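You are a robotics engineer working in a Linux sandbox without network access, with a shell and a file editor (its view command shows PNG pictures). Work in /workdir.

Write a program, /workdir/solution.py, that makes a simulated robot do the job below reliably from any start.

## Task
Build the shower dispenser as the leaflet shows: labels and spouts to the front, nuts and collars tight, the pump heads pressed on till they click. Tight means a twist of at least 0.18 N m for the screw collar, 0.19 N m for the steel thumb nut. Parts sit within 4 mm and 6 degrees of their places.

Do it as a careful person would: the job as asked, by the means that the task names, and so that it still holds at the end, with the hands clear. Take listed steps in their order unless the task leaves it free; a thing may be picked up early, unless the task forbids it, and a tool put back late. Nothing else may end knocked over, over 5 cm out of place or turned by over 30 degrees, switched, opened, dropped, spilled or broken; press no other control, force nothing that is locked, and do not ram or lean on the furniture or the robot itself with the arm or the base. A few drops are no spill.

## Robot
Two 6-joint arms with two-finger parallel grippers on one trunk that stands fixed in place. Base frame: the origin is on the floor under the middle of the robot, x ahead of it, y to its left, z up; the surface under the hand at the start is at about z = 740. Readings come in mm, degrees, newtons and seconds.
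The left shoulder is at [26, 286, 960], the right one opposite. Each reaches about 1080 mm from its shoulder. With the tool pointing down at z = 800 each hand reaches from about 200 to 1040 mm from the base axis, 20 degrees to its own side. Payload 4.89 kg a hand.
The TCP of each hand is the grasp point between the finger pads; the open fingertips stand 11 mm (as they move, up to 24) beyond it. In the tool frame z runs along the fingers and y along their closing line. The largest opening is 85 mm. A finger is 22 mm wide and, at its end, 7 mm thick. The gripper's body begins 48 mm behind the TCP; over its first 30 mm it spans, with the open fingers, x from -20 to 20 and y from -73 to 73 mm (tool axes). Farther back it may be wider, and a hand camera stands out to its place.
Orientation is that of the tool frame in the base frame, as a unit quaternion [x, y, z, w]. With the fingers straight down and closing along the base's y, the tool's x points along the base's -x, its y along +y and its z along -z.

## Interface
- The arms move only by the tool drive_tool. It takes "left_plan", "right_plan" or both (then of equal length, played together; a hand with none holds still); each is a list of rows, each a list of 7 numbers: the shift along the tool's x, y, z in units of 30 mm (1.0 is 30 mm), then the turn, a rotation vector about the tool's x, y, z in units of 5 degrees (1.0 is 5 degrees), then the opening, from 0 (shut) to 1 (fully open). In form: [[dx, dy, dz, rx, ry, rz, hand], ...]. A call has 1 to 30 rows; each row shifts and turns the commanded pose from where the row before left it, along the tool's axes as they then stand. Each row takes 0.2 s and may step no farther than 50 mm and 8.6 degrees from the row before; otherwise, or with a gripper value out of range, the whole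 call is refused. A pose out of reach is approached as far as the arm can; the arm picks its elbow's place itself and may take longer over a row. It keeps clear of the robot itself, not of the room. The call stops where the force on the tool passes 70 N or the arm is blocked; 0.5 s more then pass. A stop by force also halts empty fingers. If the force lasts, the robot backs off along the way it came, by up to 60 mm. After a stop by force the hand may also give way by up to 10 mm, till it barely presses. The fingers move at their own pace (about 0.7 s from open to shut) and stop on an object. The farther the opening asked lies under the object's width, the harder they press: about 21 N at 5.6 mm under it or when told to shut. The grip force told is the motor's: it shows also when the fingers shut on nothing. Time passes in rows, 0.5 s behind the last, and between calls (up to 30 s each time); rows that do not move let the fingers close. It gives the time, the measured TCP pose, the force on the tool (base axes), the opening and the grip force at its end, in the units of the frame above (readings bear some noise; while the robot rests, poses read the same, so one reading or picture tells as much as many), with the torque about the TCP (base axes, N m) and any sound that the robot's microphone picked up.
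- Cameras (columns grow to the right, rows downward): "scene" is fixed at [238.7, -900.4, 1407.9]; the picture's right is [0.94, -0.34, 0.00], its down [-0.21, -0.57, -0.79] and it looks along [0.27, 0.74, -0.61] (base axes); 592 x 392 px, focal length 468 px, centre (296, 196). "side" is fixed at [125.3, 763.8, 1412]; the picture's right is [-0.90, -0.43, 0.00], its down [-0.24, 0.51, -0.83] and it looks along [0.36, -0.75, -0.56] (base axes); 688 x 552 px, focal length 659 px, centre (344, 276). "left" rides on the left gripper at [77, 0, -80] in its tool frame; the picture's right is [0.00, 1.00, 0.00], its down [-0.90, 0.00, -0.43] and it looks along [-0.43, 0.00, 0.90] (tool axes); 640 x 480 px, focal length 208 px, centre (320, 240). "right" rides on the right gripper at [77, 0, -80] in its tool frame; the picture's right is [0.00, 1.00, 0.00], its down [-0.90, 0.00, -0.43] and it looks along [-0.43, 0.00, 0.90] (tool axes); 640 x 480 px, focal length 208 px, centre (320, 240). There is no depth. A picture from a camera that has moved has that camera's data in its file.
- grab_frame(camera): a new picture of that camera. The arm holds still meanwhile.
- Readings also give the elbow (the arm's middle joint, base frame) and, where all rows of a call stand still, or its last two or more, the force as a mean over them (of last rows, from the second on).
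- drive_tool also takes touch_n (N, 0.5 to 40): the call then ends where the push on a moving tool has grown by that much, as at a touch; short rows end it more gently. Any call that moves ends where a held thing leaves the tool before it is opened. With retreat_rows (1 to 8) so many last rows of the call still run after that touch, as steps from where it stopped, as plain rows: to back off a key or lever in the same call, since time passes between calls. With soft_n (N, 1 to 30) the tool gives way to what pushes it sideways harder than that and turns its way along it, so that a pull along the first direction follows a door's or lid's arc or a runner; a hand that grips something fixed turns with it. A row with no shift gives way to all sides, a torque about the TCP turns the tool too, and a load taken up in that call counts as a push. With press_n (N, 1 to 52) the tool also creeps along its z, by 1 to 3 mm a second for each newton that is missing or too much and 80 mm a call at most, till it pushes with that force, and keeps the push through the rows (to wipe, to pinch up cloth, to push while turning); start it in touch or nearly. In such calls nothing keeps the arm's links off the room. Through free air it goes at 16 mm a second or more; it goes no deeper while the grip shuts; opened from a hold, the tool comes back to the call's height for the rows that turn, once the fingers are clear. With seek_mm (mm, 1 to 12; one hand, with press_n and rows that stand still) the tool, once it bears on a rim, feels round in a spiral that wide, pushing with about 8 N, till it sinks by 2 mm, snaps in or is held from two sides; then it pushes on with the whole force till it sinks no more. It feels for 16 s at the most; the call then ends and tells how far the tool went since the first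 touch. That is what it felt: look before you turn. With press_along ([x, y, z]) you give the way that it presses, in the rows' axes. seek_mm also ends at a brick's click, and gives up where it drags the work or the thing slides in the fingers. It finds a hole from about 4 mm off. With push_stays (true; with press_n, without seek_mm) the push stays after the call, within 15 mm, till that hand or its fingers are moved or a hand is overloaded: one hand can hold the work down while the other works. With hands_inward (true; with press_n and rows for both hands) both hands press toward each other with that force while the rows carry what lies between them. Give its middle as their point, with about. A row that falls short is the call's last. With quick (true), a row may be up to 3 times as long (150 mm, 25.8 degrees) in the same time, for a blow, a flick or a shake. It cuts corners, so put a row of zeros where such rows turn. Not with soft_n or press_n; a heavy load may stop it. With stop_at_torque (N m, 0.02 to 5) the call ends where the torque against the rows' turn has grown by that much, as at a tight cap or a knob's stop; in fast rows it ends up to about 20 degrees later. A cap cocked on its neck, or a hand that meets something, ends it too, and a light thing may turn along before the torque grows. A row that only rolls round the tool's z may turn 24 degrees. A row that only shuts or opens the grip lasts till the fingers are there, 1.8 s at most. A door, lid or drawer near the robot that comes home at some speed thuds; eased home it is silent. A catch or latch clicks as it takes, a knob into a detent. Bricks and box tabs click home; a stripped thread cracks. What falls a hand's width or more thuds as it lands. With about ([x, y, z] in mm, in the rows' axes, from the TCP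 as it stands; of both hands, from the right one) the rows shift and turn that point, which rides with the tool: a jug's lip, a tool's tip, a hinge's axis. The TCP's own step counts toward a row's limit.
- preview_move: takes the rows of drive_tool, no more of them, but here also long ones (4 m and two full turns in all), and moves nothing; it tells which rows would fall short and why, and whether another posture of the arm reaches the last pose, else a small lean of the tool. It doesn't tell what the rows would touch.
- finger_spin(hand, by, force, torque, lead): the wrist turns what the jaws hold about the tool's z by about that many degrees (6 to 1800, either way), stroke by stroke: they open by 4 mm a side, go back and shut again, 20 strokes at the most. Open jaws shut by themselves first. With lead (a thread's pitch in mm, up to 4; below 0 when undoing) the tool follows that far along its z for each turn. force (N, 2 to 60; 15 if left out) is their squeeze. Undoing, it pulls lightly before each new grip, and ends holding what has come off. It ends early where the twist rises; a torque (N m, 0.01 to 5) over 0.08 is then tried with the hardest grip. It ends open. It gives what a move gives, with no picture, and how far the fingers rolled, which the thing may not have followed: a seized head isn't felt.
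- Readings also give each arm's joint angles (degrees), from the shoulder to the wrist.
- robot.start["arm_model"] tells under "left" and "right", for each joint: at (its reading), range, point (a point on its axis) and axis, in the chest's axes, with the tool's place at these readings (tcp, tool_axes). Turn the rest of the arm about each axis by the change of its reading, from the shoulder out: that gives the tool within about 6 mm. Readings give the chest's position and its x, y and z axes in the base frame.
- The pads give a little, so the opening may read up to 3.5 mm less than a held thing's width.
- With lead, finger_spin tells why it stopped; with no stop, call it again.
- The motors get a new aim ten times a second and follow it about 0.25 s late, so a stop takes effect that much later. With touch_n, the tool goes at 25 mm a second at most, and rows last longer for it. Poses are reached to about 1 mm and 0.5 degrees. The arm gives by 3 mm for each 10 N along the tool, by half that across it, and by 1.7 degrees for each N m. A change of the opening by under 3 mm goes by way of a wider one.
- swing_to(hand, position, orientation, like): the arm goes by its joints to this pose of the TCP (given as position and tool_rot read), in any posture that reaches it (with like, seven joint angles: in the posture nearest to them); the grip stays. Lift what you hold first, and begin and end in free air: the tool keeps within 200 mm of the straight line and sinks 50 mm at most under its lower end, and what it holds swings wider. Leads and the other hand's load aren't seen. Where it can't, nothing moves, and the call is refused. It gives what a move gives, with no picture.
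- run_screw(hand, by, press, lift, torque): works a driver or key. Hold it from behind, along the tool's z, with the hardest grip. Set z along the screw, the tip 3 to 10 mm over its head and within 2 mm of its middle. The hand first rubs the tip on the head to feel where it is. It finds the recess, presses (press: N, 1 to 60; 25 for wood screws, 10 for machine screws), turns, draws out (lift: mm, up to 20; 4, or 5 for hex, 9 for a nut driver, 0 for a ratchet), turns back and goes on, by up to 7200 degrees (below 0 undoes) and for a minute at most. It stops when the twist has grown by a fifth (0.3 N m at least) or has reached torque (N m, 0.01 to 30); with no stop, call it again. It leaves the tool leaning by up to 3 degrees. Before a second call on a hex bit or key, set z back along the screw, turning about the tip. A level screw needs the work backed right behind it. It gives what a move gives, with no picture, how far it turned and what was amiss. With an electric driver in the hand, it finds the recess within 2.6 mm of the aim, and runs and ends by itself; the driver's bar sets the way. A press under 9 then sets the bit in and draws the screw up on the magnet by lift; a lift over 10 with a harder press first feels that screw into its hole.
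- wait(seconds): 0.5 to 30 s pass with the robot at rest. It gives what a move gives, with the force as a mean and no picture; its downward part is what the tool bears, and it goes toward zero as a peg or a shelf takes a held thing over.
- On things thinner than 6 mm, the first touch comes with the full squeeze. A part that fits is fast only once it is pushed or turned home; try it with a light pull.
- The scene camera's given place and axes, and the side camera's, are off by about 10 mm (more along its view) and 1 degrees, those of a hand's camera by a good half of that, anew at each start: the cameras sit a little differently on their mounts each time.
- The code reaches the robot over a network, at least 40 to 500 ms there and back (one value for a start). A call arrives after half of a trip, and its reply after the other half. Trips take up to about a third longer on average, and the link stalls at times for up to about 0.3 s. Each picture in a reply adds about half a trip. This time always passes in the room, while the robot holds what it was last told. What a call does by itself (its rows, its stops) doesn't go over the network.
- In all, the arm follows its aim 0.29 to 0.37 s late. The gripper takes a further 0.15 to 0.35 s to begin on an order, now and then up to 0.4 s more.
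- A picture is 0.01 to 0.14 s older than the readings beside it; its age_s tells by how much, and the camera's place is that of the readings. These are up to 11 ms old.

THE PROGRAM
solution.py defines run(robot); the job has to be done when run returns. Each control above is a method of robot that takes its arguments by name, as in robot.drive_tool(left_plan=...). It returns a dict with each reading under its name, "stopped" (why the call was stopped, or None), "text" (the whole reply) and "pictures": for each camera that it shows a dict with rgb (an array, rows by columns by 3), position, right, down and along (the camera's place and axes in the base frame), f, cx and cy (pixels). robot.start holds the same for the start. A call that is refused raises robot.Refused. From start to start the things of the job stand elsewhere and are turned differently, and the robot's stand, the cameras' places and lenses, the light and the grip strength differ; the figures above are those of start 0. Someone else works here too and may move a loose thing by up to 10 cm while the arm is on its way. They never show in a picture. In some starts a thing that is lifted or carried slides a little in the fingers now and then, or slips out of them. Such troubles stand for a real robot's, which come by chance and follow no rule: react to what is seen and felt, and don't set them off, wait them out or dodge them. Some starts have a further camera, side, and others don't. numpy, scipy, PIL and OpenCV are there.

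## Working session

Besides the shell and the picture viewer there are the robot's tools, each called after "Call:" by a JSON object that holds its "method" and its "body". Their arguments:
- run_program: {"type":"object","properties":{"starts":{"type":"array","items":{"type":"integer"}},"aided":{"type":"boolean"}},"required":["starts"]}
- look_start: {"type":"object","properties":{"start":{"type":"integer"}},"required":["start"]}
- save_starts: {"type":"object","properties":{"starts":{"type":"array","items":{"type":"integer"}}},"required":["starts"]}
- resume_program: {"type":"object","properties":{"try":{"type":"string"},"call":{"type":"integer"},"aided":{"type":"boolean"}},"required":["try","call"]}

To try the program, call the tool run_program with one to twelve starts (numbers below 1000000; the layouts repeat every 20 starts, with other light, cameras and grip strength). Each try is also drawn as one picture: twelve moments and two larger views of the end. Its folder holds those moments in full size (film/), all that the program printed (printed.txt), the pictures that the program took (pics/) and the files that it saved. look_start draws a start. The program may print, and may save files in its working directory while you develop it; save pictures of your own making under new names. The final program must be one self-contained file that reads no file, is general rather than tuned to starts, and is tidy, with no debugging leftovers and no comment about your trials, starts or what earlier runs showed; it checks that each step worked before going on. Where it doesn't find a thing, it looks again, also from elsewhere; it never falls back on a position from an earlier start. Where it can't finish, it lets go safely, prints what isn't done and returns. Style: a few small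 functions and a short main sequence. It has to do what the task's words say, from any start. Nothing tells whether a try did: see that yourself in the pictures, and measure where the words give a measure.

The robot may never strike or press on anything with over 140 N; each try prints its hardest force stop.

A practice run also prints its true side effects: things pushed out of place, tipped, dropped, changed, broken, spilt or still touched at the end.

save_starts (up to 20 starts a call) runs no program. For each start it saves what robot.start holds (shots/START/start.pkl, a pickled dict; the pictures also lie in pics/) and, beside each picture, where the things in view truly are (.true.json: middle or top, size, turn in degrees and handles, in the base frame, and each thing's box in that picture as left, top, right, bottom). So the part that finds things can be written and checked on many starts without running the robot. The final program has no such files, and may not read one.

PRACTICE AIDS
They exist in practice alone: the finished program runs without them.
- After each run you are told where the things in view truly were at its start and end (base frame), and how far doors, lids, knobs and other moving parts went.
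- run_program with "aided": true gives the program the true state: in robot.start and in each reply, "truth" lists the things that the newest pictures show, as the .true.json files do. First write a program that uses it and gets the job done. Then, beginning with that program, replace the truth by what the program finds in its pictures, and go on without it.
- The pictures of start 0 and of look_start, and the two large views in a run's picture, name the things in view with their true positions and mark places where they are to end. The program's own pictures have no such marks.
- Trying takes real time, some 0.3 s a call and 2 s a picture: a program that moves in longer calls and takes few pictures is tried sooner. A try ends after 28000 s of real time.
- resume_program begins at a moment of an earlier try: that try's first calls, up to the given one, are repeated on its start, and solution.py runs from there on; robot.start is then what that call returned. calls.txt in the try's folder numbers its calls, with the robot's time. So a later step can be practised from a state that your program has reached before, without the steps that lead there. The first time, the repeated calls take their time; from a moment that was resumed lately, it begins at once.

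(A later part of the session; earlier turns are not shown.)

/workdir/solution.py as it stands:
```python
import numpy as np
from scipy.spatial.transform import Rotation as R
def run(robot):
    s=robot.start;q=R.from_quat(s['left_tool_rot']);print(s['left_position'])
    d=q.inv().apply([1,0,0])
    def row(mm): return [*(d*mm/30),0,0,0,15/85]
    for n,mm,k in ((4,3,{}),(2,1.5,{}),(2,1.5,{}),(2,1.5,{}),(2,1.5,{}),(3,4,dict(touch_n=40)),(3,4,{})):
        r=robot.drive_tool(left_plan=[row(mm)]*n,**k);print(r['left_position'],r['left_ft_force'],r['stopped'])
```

```bash
cd /workdir && ls && wc -l src/*.py && cat build.sh && cat src/a_*.py src/b_*.py
```

```text
H0.pkl
H1.pkl
Hx.pkl
alltruth.py
an1.py
an2.py
ba1.py
build.sh
cal0.py
crop.py
data.py
dbg.py
dd.py
ef.py
fall.pkl
fd0.py
fd1.py
fd2.py
fd3.py
fd4.py
fd5.py
geo.py
he0L.pkl
he0R.pkl
ih.py
ih2.py
ih3.py
ih4.py
ih5.py
lab.pkl
lay.py
lg.sh
lib0.py
lib1.py
m1.py
m2.py
m3.py
m4.py
m4b.py
mont.py
o1.txt
o2.txt
pics
pr.sh
r1.pkl
r2.pkl
rg.py
rg2.py
runs
scan2.py
shots
sol.py
solution.py
src
src_022
src_025
start0
tb.py
tb2.py
tb3.py
td.py
tf.py
tl.py
tp.py
tr.py
tv.py
tv2.py
tv3.py
tvx.py
v
x1.py
x2.py
  193 src/a_shapes.py
  250 src/b_vision.py
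  128 src/c_arm.py
  213 src/d_bench.py
  225 src/e_handling.py
  153 src/f_job.py
 1162 total
#!/bin/bash
cd /workdir; cat src/[a-z]_*.py > sol.py; if [ "$1" = final ]; then cp sol.py solution.py; else cat sol.py dbg.py > solution.py; fi; python -m pyflakes sol.py 2>/dev/null; python -c "import sol"
"""Builds the shower dispenser: bottles, lock bar, thumb nuts, pumps, collars, pump heads.

Everything is found with the two hand cameras, by fitting the parts' known shapes to the
edges in the pictures. Units: mm, degrees, N, N m. A pose is a 4 x 4 matrix in the base frame.
"""
from collections import namedtuple
from contextlib import suppress
from itertools import islice
from operator import itemgetter

import cv2
import numpy as np
from scipy.optimize import least_squares
from scipy.spatial.transform import Rotation

TABLE = 740.0


# ---------------------------------------------------------------- poses

def frame(x=0.0, y=0.0, z=0.0, yaw=0.0):
    return nudge([x, y, z, 0, 0, yaw])


def nudge(step):
    """The pose made of a shift and a rotation vector."""
    pose = np.eye(4)
    pose[:3, :3] = Rotation.from_rotvec(step[3:], degrees=True).as_matrix()
    pose[:3, 3] = step[:3]
    return pose


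def apply(pose, points):
    return np.asarray(points, float) @ pose[:3, :3].T + pose[:3, 3]


def yaw_of(pose):
    return np.degrees(np.arctan2(-pose[0, 1], pose[1, 1]))


def tilt_of(pose):
    return np.degrees(np.arccos(min(1.0, abs(pose[2, 2]))))


def wrap(angle, period=360):
    return (angle + period / 2) % period - period / 2


def apart(a, b):
    """The level distance between two poses."""
    return np.linalg.norm(a[:2, 3] - b[:2, 3])


def raised(pose, height):
    return frame(z=height) @ pose


def upright(pose, z):
    return frame(*pose[:2, 3], z, yaw_of(pose))


inv = np.linalg.inv


# ---------------------------------------------------------------- shapes
# An edge is a list of samples, each a point and a second one a little farther along it.
# A part's frame has its origin in the middle of its foot; its front looks along -y.

def line(a, b, pitch=6.0):
    a, b = np.array(a, float), np.array(b, float)
    length = np.linalg.norm(b - a)
    count = max(2, round(length / pitch))
    points = a + (b - a) * np.linspace(0, 1, count + 2)[1:-1, None]
    return np.stack([points, points + (b - a) / length * 0.1], 1)


def ring(radius, z, x=0.0):
    angles = np.linspace(0, 2 * np.pi, int(10 + 1.5 * radius), endpoint=False)[:, None] + [0, 0.01]
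    return np.stack([x + radius * np.cos(angles), radius * np.sin(angles), z + 0 * angles], -1)


def rect(x0, x1, y0, y1, z, pitch=6.0):
    corners = [(x0, y0, z), (x1, y0, z), (x1, y1, z), (x0, y1, z)]
    return np.vstack([line(corners[i - 1], corners[i], pitch) for i in range(4)])


def uprights(xs, ys, z0, z1):
    return np.vstack([line((x, y, z0), (x, y, z1), 8) for x in xs for y in ys])


def block(x0, x1, y0, y1, z0, z1, corner=0.0):
    return [(x0 + x1) / 2, (y0 + y1) / 2, (z0 + z1) / 2, (x1 - x0) / 2, (y1 - y0) / 2, (z1 - z0) / 2, corner]


def rod(radius, z0, z1, x=0.0):
    return block(x - radius, x + radius, -radius, radius, z0, z1, radius)


def gap(points, solids):
    """How far the points lie outside these blocks and rods."""
    out = abs(points - solids[..., :3]) - solids[..., 3:6]
    flat, high = out[..., :2] + solids[..., 6:], out[..., 2]
    flat = np.linalg.norm(np.maximum(flat, 0), axis=-1) + np.minimum(flat.max(-1), 0) - solids[..., 6]
    return np.hypot(np.maximum(flat, 0), np.maximum(high, 0)) + np.minimum(np.maximum(flat, high), 0)


class Shape:
    """marks: level edges to search for; edges: further ones to fit; face: points of known
    colour; blocks: upright blocks and rods; flanks: rods whose outline is fitted too;
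    period: the turn after which it looks the same, 0 for a round part."""

    def __init__(self, marks, blocks, face=(), edges=(), flanks=(), period=0):
        self.marks, self.edges = np.vstack(marks), np.vstack([np.empty((0, 2, 3)), *edges])
        self.blocks, self.flanks = np.reshape(blocks, (-1, 7)), np.reshape(flanks, (-1, 7))
        self.solids = np.vstack([self.blocks, self.flanks])
        self.face, self.period = np.reshape(face, (-1, 3)).astype(float), period
        self.radius = np.linalg.norm(self.marks[:, 0, :2], axis=1).max(initial=0)
        self.height = (self.solids[:, 2] + self.solids[:, 5]).max()

    def outline(self, eye):
        """All edge samples as seen from eye."""
        edges = [self.marks, self.edges]
        for x, y, z, radius, _, half, _ in self.flanks:
            toward = np.arctan2(eye[1] - y, eye[0] - x)
            spread = np.arccos(radius / max(radius, np.hypot(eye[0] - x, eye[1] - y)))
            for angle in (toward - spread, toward + spread):
                foot = np.array([x + radius * np.cos(angle), y + radius * np.sin(angle), z])
                edges.append(line(foot - [0, 0, half], foot + [0, 0, half], max(3.0, half / 5)))
        return np.vstack(edges)

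    def distance(self, points):
        return gap(points[..., None, :], self.solids).min(-1)

    def hides(self, points, eye):
        """Which points lie behind a solid, as seen from eye."""
        rays = (eye - points) / np.linalg.norm(eye - points, axis=1, keepdims=True) + 1e-9
        middle, half = self.solids[:, None, :3], self.solids[:, None, 3:6]
        walls = (np.stack([middle - half, middle + half]) - points) / rays
        enter, leave = np.maximum(walls.min(0).max(-1), 1.5), walls.max(0).min(-1)
        solid, point = crossed = np.nonzero(enter < leave)
        probes = points[point] + rays[point] * np.linspace(enter[crossed], leave[crossed], 7)[..., None]
        return np.isin(np.arange(len(points)), point[gap(probes, self.solids[solid]).min(0) < -0.3])


def dots(radius, z):
    return ring(radius, z)[::2, 0]


POCKETS, STUDS = (-78.0, 0.0, 78.0), (-137.0, 137.0)
SHAPES = {
    'bracket': Shape(
        marks=[*(line((x + side, -24, 26), (x + side, 24, 26), 8) for x in POCKETS for side in (-26, 26)),
               *(line((x - 24, -26, 26), (x + 24, -26, 26), 8) for x in POCKETS),
               *(line((x, -32, z), (x, 32, z), 10) for x, z in ((-158, 8), (-112, 26), (112, 26), (158, 8))),
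               line((-158, 32.4, 63), (158, 32.4, 63), 10)],
        edges=[line((-158, -32, 8), (-112, -32, 8)), line((112, -32, 8), (158, -32, 8)),
               line((-112, -32, 26), (112, -32, 26), 12), uprights((-158, 158), (32,), 8, 63)],
        face=[(x, y, 26) for x in (-108, -39, 39, 108) for y in (-20, 0, 20)],
        blocks=[block(-158, 158, -32, 36, 0, 8), block(-112, 112, -32, 32, 0, 26), block(-158, 158, 32.4, 36, 0, 63)],
        flanks=[rod(radius, z0, z1, x) for x in STUDS for radius, z0, z1 in ((5.8, 8, 93), (2.6, 93, 117.5))],
        period=360),
    'bottle': Shape(
        marks=[ring(8, 112.5), ring(12, 112.5), rect(-24, 24, -24, 24, 84)],
        edges=[rect(-24.3, 24.3, -24.3, 24.3, 0.7), uprights((-23.8, 23.8), (-23.8, 23.8), 4, 81)],
        face=[*dots(10, 112.5), *dots(19, 85)],
        blocks=[block(-25, 25, -25, 25, 0, 85, 4), rod(12, 85, 112.5)], period=90),
    'bar': Shape(
        marks=[rect(-153, 153, -20, 20, 8, 8), *(ring(14, 8, x) for x in POCKETS), *(ring(3.4, 8, x) for x in STUDS)],
        edges=[rect(-153, 153, -20, 20, 0, 8)],
        face=[(x, y, 8) for x in (-146, -115, -39, 39, 115, 146) for y in (-12, 12)],
        blocks=[block(-153, 153, -20, 20, 0, 8)], period=180),
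    'rest': Shape(marks=[rect(-100, 100, -26, 26, 18)], blocks=[block(-100, 100, -26, 26, 0, 12)]),
    'nut': Shape(marks=[ring(12.1, 14), ring(2.9, 14)], face=dots(7.5, 14), blocks=[rod(12.5, 0, 14)]),
    'collar': Shape(marks=[ring(16.2, 18), ring(6.45, 18)], face=dots(11.5, 18), blocks=[rod(16.5, 0, 18)]),
    'pump': Shape(
        marks=[ring(11.9, 94), ring(3.3, 121.4)], face=dots(9, 95),
        edges=[ring(2.4, 2.6), ring(7.5, 67.5), ring(6, 95), ring(5.9, 110.5)],
        blocks=[rod(11.8, 93.8, 94.2), rod(3.3, 118, 121.4)],
        flanks=[rod(2.4, 2.6, 62), rod(7.6, 67.5, 93), rod(5.9, 95, 110.5), rod(4.2, 111, 118)]),
    'head': Shape(
        marks=[ring(11.4, 19.3), rect(-3.7, 3.7, -35.5, -13, 17.5, 3)[:-2]],
        edges=[ring(12.1, 0.3), rect(-3.7, 3.7, -35.5, -13, 13, 3)[:-2]],
        face=[*dots(7, 19.3), *((0, -y, 17.5) for y in range(15, 35, 2))],
        blocks=[block(-3.7, 3.7, -35.5, 0, 13, 17.5), rod(11.4, 0, 19.3)], flanks=[rod(12.1, 0.3, 18)], period=360),
    'rack': Shape(
        marks=[rect(-95, 95, -21, 21, 101)], face=[(x, y, 101) for x in (-85, -30, 30, 85) for y in (-12, 12)],
        blocks=[block(-97, 97, -21, 21, 93, 101), block(-97, 97, -30, 30, 0, 8),
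                block(-97, -88, -25, 25, 0, 93), block(88, 97, -25, 25, 0, 93)], period=180),
    'leaflet': Shape(
        marks=[line((-212, 0, 0), (212, 0, 0), 10)], edges=[line((x, 0, 0), (x, 140, 200), 10) for x in (-212, 212)],
        face=[(x, 14, 20) for x in range(-200, 201, 25)],
        blocks=[block(-212, 212, 0.7 * z, 190, 0, z) for z in range(19, 267, 19)], period=360),
}


# ---------------------------------------------------------------- pictures

# log(red / green) and log(blue / green) against the table's colour, and how far they stray
COLOURS = {'orange': (0.86, -1.0, 0.35), 'cream': (0.28, -0.36, 0.09), 'green': (-0.31, -0.61, 0.3),
           'grey': (0.23, -0.23, 0.13), 'paper': (0.23, -0.23, 0.13), 'wood': (0.5, -0.6, 0.18)}
TIPS = np.array([0.0, 23.1, 112.1])  # the middle between the open fingertips, in a hand camera's axes


class Thing:
    """place: its x and z on the bracket, once it sits there; origin: where it was last picked up."""

    def __init__(self, kind, pose, colour='grey', shape=None):
        self.kind, self.pose, self.colour, self.shape = kind, pose, colour, shape or SHAPES[kind]
        self.place, self.origin = None, pose

    def distance(self, points):
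        return self.shape.distance(apply(inv(self.pose), points))


def joined(things, origin, view):
    """One thing made of these, which stand square to origin, with the marks that the view shows."""
    marks, blocks, edges, flanks = [], [], [], []
    for thing in things:
        shape, shift = thing.shape, (inv(origin) @ thing.pose)[:3, 3]
        shown = view.sees(apply(thing.pose, shape.marks[:, 0]), things)
        marks.append(shape.marks[shown] + shift)
        edges += [shape.marks[~shown] + shift, shape.edges + shift]
        blocks += [*shape.blocks + [*shift, 0, 0, 0, 0]]
        flanks += [*shape.flanks + [*shift, 0, 0, 0, 0]]
    return Thing('assembly', origin, shape=Shape(marks, blocks, edges=edges, flanks=flanks, period=360))


def fingertip(width):
    """How far the fingertips stand beyond the TCP at this opening."""
    return 0.92 * np.sqrt(57.15 ** 2 - (width / 2 - 4.93) ** 2) - 28.6


def finger(width):
    """Corners of the finger on the +y side, from its tip to its knuckle, in the tool frame."""
    y, z = width / 2, fingertip(width)
    rungs = [(11, y, y + 7.5, z), (11, y, y + 15, z - 18), (14, y, y + 32, z - 42), (20, y, 73, -55)]
    return np.array([[(side * x, across, height) for side in (-1, 1) for across in (inner, outer)]
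                     for x, inner, outer, height in rungs])


def place_of(picture):
    return np.vstack([np.column_stack([picture[key] for key in ('right', 'down', 'along', 'position')]), [0, 0, 0, 1]])


class View:
    """A hand camera's picture; mount corrects the camera's given place."""

    def __init__(self, picture, mount):
        self.given = place_of(picture)
        self.focal, self.centre = picture['f'], np.array([picture['cx'], picture['cy']]) - 0.5
        self.remount(mount)
        rgb = picture['rgb'].astype(np.float32) + 2
        blue = rgb[(rgb[..., 2] > 1.28 * rgb[..., 0]) & (rgb[..., 2] > 35)]
        rgb /= np.median(blue if len(blue) > 500 else rgb.reshape(-1, 3), axis=0)
        self.image = cv2.GaussianBlur(100 * np.sqrt(rgb), (0, 0), 0.6)
        self.chroma = 2 * np.log(self.image[..., ::2] / self.image[..., 1:2])
        self.free = np.ones(rgb.shape[:2], np.float32)
        self.free[385:] = 0
        for side in (-1, 1):
            corners = self.project(apply(picture['tool'], finger(picture['width']) * [1, side, 1]))
            for link in zip(corners, corners[1:]):
                cv2.fillConvexPoly(self.free, cv2.convexHull(np.vstack(link).round().astype(np.int32)), 0)
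        self.free = cv2.erode(self.free, np.ones((5, 5)), borderValue=0)

    def remount(self, mount):
        pose = self.given @ frame(*TIPS) @ nudge(mount) @ frame(*-TIPS)
        self.eye, self.to_camera = pose[:3, 3], inv(pose)

    def project(self, points):
        local = apply(self.to_camera, points)
        return local[..., :2] / np.maximum(local[..., 2:], 1.0) * self.focal + self.centre

    def likeness(self, colour):
        *chroma, spread = COLOURS[colour]
        return np.exp(-0.5 * ((self.chroma - np.float32(chroma)) ** 2).sum(-1) / spread ** 2)

    def sees(self, points, things):
        """Which points neither the fingers nor these things hide."""
        seen = sample(self.free, self.project(points)[None])[0] > 0.99
        for thing in things:
            local = inv(thing.pose)
            seen &= ~thing.shape.hides(apply(local, points), apply(local, self.eye))
        return seen

    def match(self, edges, reach):
        """For each edge sample: the strongest edge within reach pixels across it, the way
        across, and whether there is one."""
        ends = self.project(edges)
        at, along = ends[:, 0], ends[:, 1] - ends[:, 0]
        along /= np.linalg.norm(along, axis=1, keepdims=True) + 1e-9
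        across = along[:, ::-1] * [-1, 1]
        offsets = np.arange(-reach - 0.5, reach + 0.51, 0.25)
        path = at[:, None] + across[:, None] * offsets[:, None]
        profile = sum(sample(self.image, path + along[:, None] * side, cv2.BORDER_REPLICATE) for side in (-1, 0, 1)) / 3
        slope = np.linalg.norm(profile[:, 4:] - profile[:, :-4], axis=2)
        before, here, after = slope[:, :-2], slope[:, 1:-1], slope[:, 2:]
        peaks = here * (here >= before) * (here > after)
        best = np.arange(len(at)), (peaks * np.exp(-0.5 * (offsets[3:-3] / reach) ** 2)).argmax(1)
        offset = offsets[3:-3][best[1]] + 0.125 * ((before - after) / (before - 2 * here + after - 1e-6))[best]
        found = peaks[best] > 4
        return at + across * (offset * found)[:, None], across, found


def sample(image, pixels, border=cv2.BORDER_CONSTANT):
    return cv2.remap(image, pixels.astype(np.float32), None, cv2.INTER_LINEAR, borderMode=border)


def scan(thing, views, around, reach, turn, count=1):
    """The poses, level with around and within reach and turn of it, where the thing's marks
    and colour show best in the views. Gives (score, pose), the best first."""
    shape = thing.shape
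    cell = (1.0 if shape.radius < 30 else 1.3 if shape.radius < 50 else 2.0) * np.interp(np.max(reach), (8, 50), (0.6, 1.5))
    turn = min(turn, shape.period / 2)
    steps = round(turn * shape.radius / 240)
    half = np.ceil(np.broadcast_to(reach, 2) / cell).astype(int)
    pad = int(shape.radius / cell) + 2
    grid = np.stack(np.meshgrid(*(np.arange(-n - pad, n + pad + 1) * cell for n in half), indexing='ij'), -1)
    likeness = [view.likeness(thing.colour) for view in views]
    lines, tints = {}, {}
    for z in {*shape.marks[:, 0, 2].round(1), *shape.face[:, 2]}:
        plane = apply(around, np.dstack([grid, np.full(grid.shape[:2], z)]))
        line_sum, tint_sum, weights = 0j, 0.0, 1e-3
        for view, like in zip(views, likeness):
            pixels = view.project(plane)
            weight = sample(view.free, pixels) * (300 / np.linalg.norm(plane - view.eye, axis=2)) ** 4
            flat = cv2.GaussianBlur(sample(view.image, pixels, cv2.BORDER_REPLICATE), (0, 0), 0.6)
            doubled = ((np.gradient(flat, axis=0) + 1j * np.gradient(flat, axis=1)) ** 2).sum(-1)
            line_sum = line_sum - weight * doubled / (abs(doubled) + 20)
            tint_sum, weights = tint_sum + weight * sample(like, pixels), weights + weight
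        lines[z], tints[z] = (line_sum / (weights + 0.1)).astype(np.complex64), np.float32(tint_sum / weights)

    def under(layers, point):
        i, j = np.rint(point[:2] / cell).astype(int) + pad
        return layers[point[2].round(1)][i:i + 2 * half[0] + 1, j:j + 2 * half[1] + 1]

    best, best_yaw = np.zeros((2, *(2 * half + 1)), np.float32)
    for yaw in np.arange(-steps, steps + 1) * turn / max(steps, 1):
        turned = frame(yaw=yaw)
        marks = apply(turned, shape.marks)
        ways = np.exp(-2j * np.angle((marks[:, 1] - marks[:, 0]) @ [1, 1j, 0])).astype(np.complex64)
        score = sum(under(lines, point) * way for point, way in zip(marks[:, 0], ways)).real / len(ways)
        if len(shape.face):
            score *= sum(under(tints, point) for point in apply(turned, shape.face)) / len(shape.face)
        best_yaw[score > best] = yaw
        best = np.maximum(best, score)
    found = []
    for _ in range(count):
        i, j = np.unravel_index(best.argmax(), best.shape)
        found.append((float(best[i, j]), around @ frame(*((i, j) - half) * cell, 0, best_yaw[i, j])))
        cv2.circle(best, (int(j), int(i)), int(20 / cell), 0, -1)
    return found


ON_TABLE = (10, 10, 0, 0, 0, 20)


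def fit(thing, views, others=(), slack=ON_TABLE, about=None, reaches=(3, 2, 1.5, 1.2), mount=None):
    """Moves the thing till its edges lie on those in the views, and tells what share of them
    does. slack is how far it may shift and turn along the axes of about, its own if left out.
    A mount, if given, is refined in place along with it, by six more figures of slack."""
    start, about = thing.pose, thing.pose if about is None else about
    slack = np.array(slack, float)
    step, loose, given = 0 * slack, slack > 0, np.copy(mount)

    def settle(values):
        step[loose] = values
        thing.pose = about @ nudge(step[:6]) @ inv(about) @ start
        if mount is not None:
            mount[:] = given + step[6:]
            for view in views:
                view.remount(mount)

    def misfit(values):
        settle(values)
        gaps = [((view.project(apply(thing.pose, points)) - at) * across).sum(1) for view, points, at, across in pairs]
        return np.concatenate([*gaps, values / slack[loose]])

    for reach in reaches:
        pairs, total = [], 0
        for view in views:
            edges = thing.shape.outline(apply(inv(thing.pose), view.eye))
            edges = edges[view.sees(apply(thing.pose, edges[:, 0]), [thing, *others])]
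            if len(edges):
                at, across, found = view.match(apply(thing.pose, edges), reach)
                pairs.append((view, edges[found, 0], at[found], across[found]))
                total += len(edges)
        if total < 10:
            return 0.0
        gaps = misfit(least_squares(misfit, step[loose], loss='cauchy', f_scale=max(0.3, reach / 4), max_nfev=12).x)
    return (abs(gaps[:-loose.sum()]) < 0.7).sum() / total


def refit(thing, views, others=(), **options):
    """A fit, tried again from farther off where the first leaves many edges unexplained."""
    start = thing.pose
    best = fit(thing, views, others, **options), thing.pose
    if best[0] < 0.75:
        thing.pose = start
        best = max(best, (fit(thing, views, others, reaches=(6, 4, 2, 1.2), **options), thing.pose), key=itemgetter(0))
    thing.pose = best[1]
    return best[0]


def candidates(like, others, views, reach, turn, count=1):
    """Up to count things like this one, round its pose, in places that none of the others takes."""
    found = []
    for score, pose in scan(like, views, like.pose, reach, turn, count + 3 * (np.max(reach) > 20)):
        trial = Thing(like.kind, pose, like.colour, like.shape)
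        middle = apply(pose, [0, 0, like.shape.height / 2])
        taken = np.max(reach) > 20 and any(other.distance(middle) < 2 for other in others + found)
        if score > (0.2 if np.max(reach) > 20 else 0.12) and not taken and len(found) < count:
            nearest = sorted(views, key=lambda view: np.linalg.norm(view.eye - middle))[:4]
            if refit(trial, nearest, others) > (0.4 if like.colour == 'grey' else 0.3):
                found.append(trial)
    return found


def rough_mount(pictures):
    """The camera's shift on its mount, from where its open fingertips show in all pictures."""
    bright = cv2.GaussianBlur(np.max([picture['rgb'].max(2) for picture in pictures], 0), (0, 0), 0.7)
    dark = np.uint8(bright < 0.5 * np.median(bright[200:330, 280:360]))
    _, labels = cv2.connectedComponents(cv2.morphologyEx(dark, cv2.MORPH_OPEN, np.ones((3, 3))))
    hand = np.isin(labels, labels[-1]) & (labels > 0)
    tips = []
    for first in (170, 320):
        rows, columns = np.nonzero(hand[230:, first:first + 150])
        tips.append((first + columns[rows <= rows.min() + 2].mean(), 229.5 + rows.min()))
    seen = (np.array(tips) + 0.5 - [pictures[0]['cx'], pictures[0]['cy']]) / pictures[0]['f']
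    return np.r_[TIPS - np.r_[seen.mean(0), 1] * 91 / (seen[1, 0] - seen[0, 0]), 0, 0, 0]


def print_on(bottle, side, view, others):
    """How strongly the label's lines of print show on this side; None if the view can't tell."""
    across, height = np.meshgrid(np.arange(-13.0, 14), np.arange(76.0, 22, -1))
    points = apply(bottle.pose @ frame(yaw=side), np.dstack([across, 0 * across - 25, height]))
    pixels = view.project(points)
    area = cv2.contourArea(np.float32(pixels[[0, 0, -1, -1], [0, -1, -1, 0]]))
    if area < 350 or not view.sees(points[::7, ::13].reshape(-1, 3), [bottle, *others]).all():
        return None
    profile = sample(view.image, pixels).mean((1, 2))
    bands = sum(weight * np.exp(-0.5 * ((height[:, 0] - z) / 2.5) ** 2) for z, weight in ((69, 0.7), (49, 1), (32, 0.4)))
    terms = np.column_stack([bands, np.vander(np.linspace(-1, 1, len(bands)), 5)])
    return abs(np.linalg.lstsq(terms, profile, rcond=None)[0][0]) / profile.mean()
```

```bash
cd /workdir && cat src/c_*.py src/d_*.py
```

```text
# ---------------------------------------------------------------- arms

DOWN = np.diag([-1.0, 1, -1, 1])  # the tool pointing down; at yaw 0 its camera is on the robot's side
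CAMERA = np.array([[0, -0.9028, -0.4301, 77], [1, 0, 0, 0], [0, -0.4301, 0.9028, -80], [0, 0, 0, 1]])
REACH = 915.0  # of the TCP with the tool down, from an arm's hub


class Trouble(Exception):
    """A step has not worked."""


def hand_points(width):
    """Points all over the lower side of the hand, in the tool frame."""
    rungs = finger(width)
    links = [np.linspace(low, high, 6) for low, high in zip(rungs, rungs[1:])]
    fingers = np.concatenate([np.linspace(link[:, :2], link[:, 2:], 5).reshape(-1, 3) for link in links])
    camera = [(x, y, -74) for x in (65, 82, 100) for y in (-14, 0, 14)]
    return np.vstack([fingers, fingers * [1, -1, 1], camera, dots(55, -80), dots(15, -48)])


class Arm:
    def __init__(self, robot, name):
        self.robot, self.name, self.side = robot, name, 1 if name == 'left' else -1
        self.hub = np.array([60.0, 420 * self.side, 718])
        self.mount, self.camera_offsets = np.zeros(6), []
        self.held, self.grip, self.opening, self.clicked = None, None, 85.0, False
        self.read(robot.start)

    def read(self, reply):
        self.pose = frame(*reply[self.name + '_position'])
        self.pose[:3, :3] = Rotation.from_quat(reply[self.name + '_tool_rot']).as_matrix()
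        self.width = reply[self.name + '_gripper_width']
        self.clicked = self.clicked or 'snap' in reply['text']
        if self.held:
            self.held.pose = self.pose @ self.grip
        return reply

    def bulk(self):
        """Points all over the hand and what it holds, in the tool frame."""
        points = hand_points(max(self.width, self.opening))
        return np.vstack([points, apply(self.grip, self.held.shape.outline([1e3, 0, 0])[:, 0])]) if self.held else points

    def heading(self, pose):
        return np.degrees(np.arctan2(pose[1, 3] - 286 * self.side, pose[0, 3] - 26))

    def twist(self, pose):
        """How far the wrist is rolled from its middle in this pose."""
        return wrap(yaw_of(pose) - self.heading(pose))

    def spare(self, pose):
        return REACH - np.linalg.norm(pose[:3, 3] - self.hub)

    def reaches(self, pose):
        return self.spare(pose) > 0 and abs(self.twist(pose)) < 160

    def path(self, start, goal, step=45.0):
        """Poses in a straight line to goal, with the wrist rolling within its range."""
        ends = []
        for pose in (start, goal):
            yaw = self.heading(pose) + self.twist(pose)
            lean = Rotation.from_matrix((frame(yaw=-yaw) @ pose @ DOWN)[:3, :3]).as_rotvec(degrees=True)
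            ends.append(np.r_[pose[:3, 3], yaw, lean])
        change = ends[1] - ends[0]
        count = int(max(np.linalg.norm(change[:3]) / step, (abs(change[3]) + np.linalg.norm(change[4:])) / 8)) + 1
        return [frame(*way[:4]) @ nudge([0, 0, 0, *way[4:]]) @ DOWN for way in np.linspace(*ends, count + 1)]

    def drive(self, steps, **options):
        """Runs these steps, each a pose as seen from the one before."""
        rows = [[*step[:3, 3] / 30, *Rotation.from_matrix(step[:3, :3]).as_rotvec(degrees=True) / 5, self.opening / 85]
                for step in steps]
        for first in range(0, len(rows), 30):
            plan = {self.name + '_plan': np.array(rows[first:first + 30]).tolist()}
            try:
                reply = self.read(self.robot.drive_tool(**plan, **options))
            except self.robot.Refused as refusal:
                raise Trouble(f'a move was refused: {refusal}') from None
            if self.held and abs(self.width - HANDLING[self.held.kind].width) > 5:
                part, self.held = self.held, None
                raise Trouble(f'the {part.kind} has left the fingers')
            if reply['stopped']:
                break
        return reply

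    def move(self, goal, step=45.0, **options):
        poses = self.path(self.pose, goal, step)
        reply = self.drive([inv(a) @ b for a, b in zip(poses, poses[1:])], **options)
        if not options and np.linalg.norm((self.pose - goal)[:3, 3]) > 12:
            raise Trouble(f'the {self.name} arm fell short: {reply["stopped"]}')
        return reply

    def settle(self, goal, within=0.4):
        """Moves to goal, then takes out what error is left."""
        self.move(goal)
        for _ in range(6):
            if apart(self.pose, goal) < within and abs(wrap(yaw_of(self.pose) - yaw_of(goal))) < 0.8 * within:
                break
            self.move(0.3 * self.pose + 0.7 * goal)

    def lower(self, goal, force):
        """Goes down to goal in stages, each aimed anew, till a push of that force stops it."""
        depth = self.pose[2, 3] - goal[2, 3]
        for height in np.linspace(depth, 0, int(np.clip(depth / 9, 1, 4)) + 1)[1:]:
            if self.move(raised(goal, height), step=4, touch_n=force)['stopped']:
                break

    def spin(self, **options):
        return self.read(self.robot.finger_spin(hand=self.name, force=15, **options))

    def set_opening(self, opening):
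        self.opening = min(opening, 85)
        self.drive([np.eye(4)])

    def picture(self):
        """A picture, with the camera's place brought in line with the TCP's readings."""
        picture = dict(self.robot.grab_frame(camera=self.name)['pictures'][self.name])
        tool = place_of(picture) @ inv(CAMERA)
        self.camera_offsets.append((tool - self.pose)[:3, 3])
        offset = np.median(self.camera_offsets, axis=0)
        picture['position'] = picture['position'] - offset
        self.pose = frame(*-offset) @ tool
        if self.held:
            self.held.pose = self.pose @ self.grip
        return picture | {'tool': self.pose, 'width': self.width}

    def look(self):
        return View(self.picture(), self.mount)


# ---------------------------------------------------------------- the bench: what lies where

# kind, colour, how many, height of the foot; those that are surest to find come first
STOCK = [('leaflet', 'paper', 1, TABLE), ('rack', 'wood', 1, TABLE), ('bracket', 'grey', 1, TABLE),
         ('bottle', 'orange', 1, TABLE), ('bottle', 'cream', 1, TABLE), ('bottle', 'green', 1, TABLE),
         ('pump', 'grey', 3, TABLE + 8), ('collar', 'grey', 3, TABLE), ('nut', 'grey', 2, TABLE),
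         ('head', 'grey', 3, TABLE)]
SIDES = (0, 90, 180, 270)
MIDDLE, EXTENT = frame(675, 0, 0, -90), (650, 375)  # the part of the table that the arms reach


class Bench:
    def __init__(self, robot):
        self.robot = robot
        self.arms = [Arm(robot, 'right'), Arm(robot, 'left')]
        self.things, self.bracket = [], None

    def all(self, kind):
        return [thing for thing in self.things if thing.kind == kind]

    def but(self, *things):
        return [thing for thing in self.things if thing not in things]

    def mounted(self):
        return [thing for thing in self.things if thing.place]

    def seat(self, place):
        return self.bracket.pose @ frame(place[0], 0, place[1])

    def clearance(self, points, *ignored):
        """The least distance from these points to the things on the bench."""
        middle = points.mean(0)
        span = np.linalg.norm(points - middle, axis=1).max()
        return min([50, *(thing.distance(points).min() for thing in self.but(*ignored)
                          if thing.distance(middle) < span + 50)])

    def room(self, arm, poses):
        """The least clearance of the hand, with what it holds, in these poses."""
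        points = arm.bulk()
        return min(self.clearance(apply(pose, points), arm.held) for pose in poses)

    def go(self, arm, goal):
        """Takes the hand to goal: directly if that is near and free, else over all things."""
        other = self.arms[arm is self.arms[0]]
        if np.linalg.norm(other.pose[:3, 3] - self.berth(other)[:3, 3]) > 30:
            self.travel(other, self.berth(other))
        if apart(arm.pose, goal) < 120 and self.room(arm, arm.path(arm.pose, goal, 10)[1:]) > 12:
            return arm.move(goal)
        return self.travel(arm, goal)

    def travel(self, arm, goal):
        """Up, across and down; a part is carried no higher than it has to be."""
        hang = max(pose[2, 3] - apply(pose, arm.bulk())[:, 2].min() for pose in (arm.pose, goal))
        for height in np.arange(TABLE + (45 if arm.held else 150) + hang, 1200, 20):
            route = [*self.climb(arm, arm.pose, height), *self.climb(arm, goal, height)[::-1]]
            if self.room(arm, arm.path(route[1], route[2], 15)) > 18:
                break
        for pose in [*route, goal]:
            if np.linalg.norm(pose[:3, 3] - arm.pose[:3, 3]) > 4 or pose is goal:
                arm.move(pose)

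    @staticmethod
    def climb(arm, pose, height):
        """Up from pose as far as the arm reaches, then on to that height nearer to its hub."""
        out, height = pose[:2, 3] - arm.hub[:2], max(height, pose[2, 3])
        ceiling = arm.hub[2] + np.sqrt(max(0, REACH ** 2 - out @ out))
        excess = max(0, 1 - np.sqrt(REACH ** 2 - (height - arm.hub[2]) ** 2) / np.linalg.norm(out))
        return raised(pose, np.clip(ceiling, pose[2, 3], height) - pose[2, 3]), frame(*-excess * out, height - pose[2, 3]) @ pose

    @staticmethod
    def berth(arm):
        return frame(400, 540 * arm.side, 1080) @ DOWN

    def overview(self, arm, yaw=0, shift=0):
        """Pictures of this arm's half of the table."""
        pictures = []
        for x, y in ((500, 420), (720, 400), (740, 90), (500, 110)):
            self.go(arm, frame(x - shift / 2, (y + shift) * arm.side, 1060, yaw * arm.side) @ DOWN)
            pictures.append(arm.picture())
        return pictures

    def calibrate(self, arm, pictures):
        """Finds how the camera sits on the hand, from views of the lock bar from all sides; gives the bar."""
        views = [View(picture, rough_mount(pictures)) for picture in pictures]
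        pose = scan(Thing('bar', None), views, raised(MIDDLE, TABLE + 12), EXTENT, 45)[0][1]
        for x, y, z, yaw in ((0, 0, 940, 0), (0, 40, 940, -90), (0, -40, 940, 90), (20, 0, 1040, -150 * arm.side)):
            arm.move(frame(pose[0, 3] + x, pose[1, 3] + y, z, yaw + arm.heading(pose) * (z > 1000)) @ DOWN)
            pictures = [*pictures, arm.picture()]
        results = []
        for lean in (0, 0.7, -0.7):
            mount = rough_mount(pictures) + [0, 0, 0, lean, 0, 0]
            views = [View(picture, mount) for picture in pictures]
            bar = Thing('bar', scan(Thing('bar', None), views[:4], pose, 20, 4)[0][1])
            fit(bar, views, slack=ON_TABLE + (0, 0, 0, 1, 1, 1), mount=mount, reaches=(8, 6, 4, 3))
            results.append((fit(bar, views, slack=ON_TABLE + (1,) * 6, mount=mount), mount, bar))
        share, arm.mount, bar = max(results, key=itemgetter(0))
        return bar if share > 0.65 else None

    def survey(self):
        """Calibrates both cameras and finds everything on the table."""
        views = []
        for arm in self.arms:
            for yaw, shift in ((0, 0), (30, 40), (-30, -40)):
                pictures = self.overview(arm, yaw, shift)
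                bar = self.calibrate(arm, pictures)
                if bar:
                    break
            else:
                raise Trouble('the lock bar is not to be found')
            views += [View(picture, arm.mount) for picture in pictures]
        self.things = [bar, Thing('rest', upright(bar.pose, TABLE))]
        self.take_stock(views)

    def overviews(self):
        """Pictures of the whole table, each time from other places."""
        for yaw, shift in ((50, 40), (-50, -50), (90, -20)):
            yield [View(picture, arm.mount) for arm in self.arms for picture in self.overview(arm, yaw, shift)]

    def take_stock(self, views):
        """Adds the things that are still missing."""
        for kind, colour, count, foot in STOCK:
            missing = count - sum(thing.colour == colour for thing in self.all(kind))
            if missing:
                like = Thing(kind, raised(MIDDLE, foot), colour)
                self.things += candidates(like, self.things, views, EXTENT, 45 if kind == 'leaflet' else 180, missing)

    def pick(self, kind, colour='grey'):
        """The loose thing of this kind that has the most room round it; looks for one if none is known."""
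        overviews = self.overviews()
        while not (loose := [thing for thing in self.all(kind) if thing.colour == colour and not thing.place]):
            views = next(overviews, None)
            if not views:
                raise Trouble(f'no {kind} is to be found')
            self.take_stock(views)
        return max(loose, key=lambda thing: self.clearance(apply(thing.pose, dots(25, 20)), thing))

    def spot(self, thing, views, reach=12, turn=10):
        """Finds the thing in these views, near where it was."""
        found = candidates(thing, self.but(thing), views, reach, turn)
        if found:
            thing.pose = found[0].pose
        return bool(found)

    def spot_assembly(self, view, reach=8, turn=3):
        """Finds the bracket with all that is on it."""
        whole = joined(self.mounted(), self.bracket.pose, view)
        found = len(whole.shape.marks) > 40 and candidates(whole, self.but(*self.mounted()), [view], reach, turn)
        if found:
            self.shift_assembly(found[0].pose)
        return bool(found)

    def shift_assembly(self, pose):
        self.bracket.pose = pose
        for thing in self.mounted():
            thing.pose = self.seat(thing.place)

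    def vantage(self, arm, pose, height, back=0, yaws=range(0, 360, 15)):
        """A free hand pose, at this height or over it and drawn back by so much, from which to look down on pose."""
        for z in np.arange(height, 1100, 20):
            hands = [frame(*pose[:2, 3], z, yaw) @ frame(back) @ DOWN for yaw in yaws]
            for hand in sorted(hands, key=lambda hand: abs(arm.twist(hand)) - 3 * min(0, arm.spare(hand))):
                hand = self.climb(arm, hand, z)[1]
                if abs(arm.twist(hand)) < 160 and self.room(arm, [hand]) > 15:
                    return hand
        return self.climb(arm, frame(*pose[:2, 3], 1130, arm.heading(pose)) @ DOWN, 1130)[1]

    def nearest_arm(self, pose):
        return max(self.arms, key=lambda arm: arm.spare(pose))

    def find(self, thing):
        """Looks for a thing that is no longer where it was: from above that place, then all over the table."""
        arm, views = self.nearest_arm(thing.pose), []
        thing.pose, arm.opening = upright(thing.pose, thing.origin[2, 3]), 85
        for height, back in ((980, 0), (1040, -110), (1040, 80)):
            self.go(arm, self.vantage(arm, thing.pose, height, back))
            views.append(arm.look())
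            if self.spot(thing, views, 140, 180):
                return
        for views in self.overviews():
            thing.pose = raised(MIDDLE, thing.pose[2, 3])
            if self.spot(thing, views, EXTENT, 180):
                return
        raise Trouble(f'a {thing.kind} is not to be found')

    def watch(self, view, part):
        """Keeps track of the loose things round the part."""
        for thing in self.but(part):
            if thing.kind in HANDLING and not thing.place and apart(thing.pose, part.pose) < 200:
                if view.sees(apply(thing.pose, thing.shape.face), self.but(thing)).all():
                    self.spot(thing, [view]) or self.spot(thing, [view], 120, 180)

    def face_label(self, arm, bottle):
        """Turns the bottle's frame so that its front is the side with the label; tells whether it could."""
        stands, seen = {}, {}
        for side in SIDES:
            hands = (bottle.pose @ frame(yaw=side + skew) @ frame(0, -out, height, 90) @ DOWN
                     for out, height in ((25, 155), (10, 190), (0, 155)) for skew in (0, 25, -25))
            stands[side] = next((hand for hand in hands if arm.reaches(hand) and self.room(arm, [hand]) > 10), None)
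        stands = {side: hand for side, hand in stands.items() if hand is not None}
        while stands and max(seen.values(), default=0) < 0.045:
            side = min(stands, key=lambda side: abs(arm.twist(stands[side]) - arm.twist(arm.pose)))
            self.go(arm, stands.pop(side))
            view = arm.look()
            if not self.spot(bottle, [view]):
                raise Trouble('the bottle has moved')
            if (strength := print_on(bottle, side, view, self.but(bottle))) is not None:
                seen[side] = strength
        labelled = [max(seen, key=seen.get)] if max(seen.values(), default=0) > 0.025 else [*{*SIDES} - {*seen}]
        if len(labelled) == 1:
            bottle.pose = bottle.pose @ frame(yaw=labelled[0])
        return len(labelled) == 1
```

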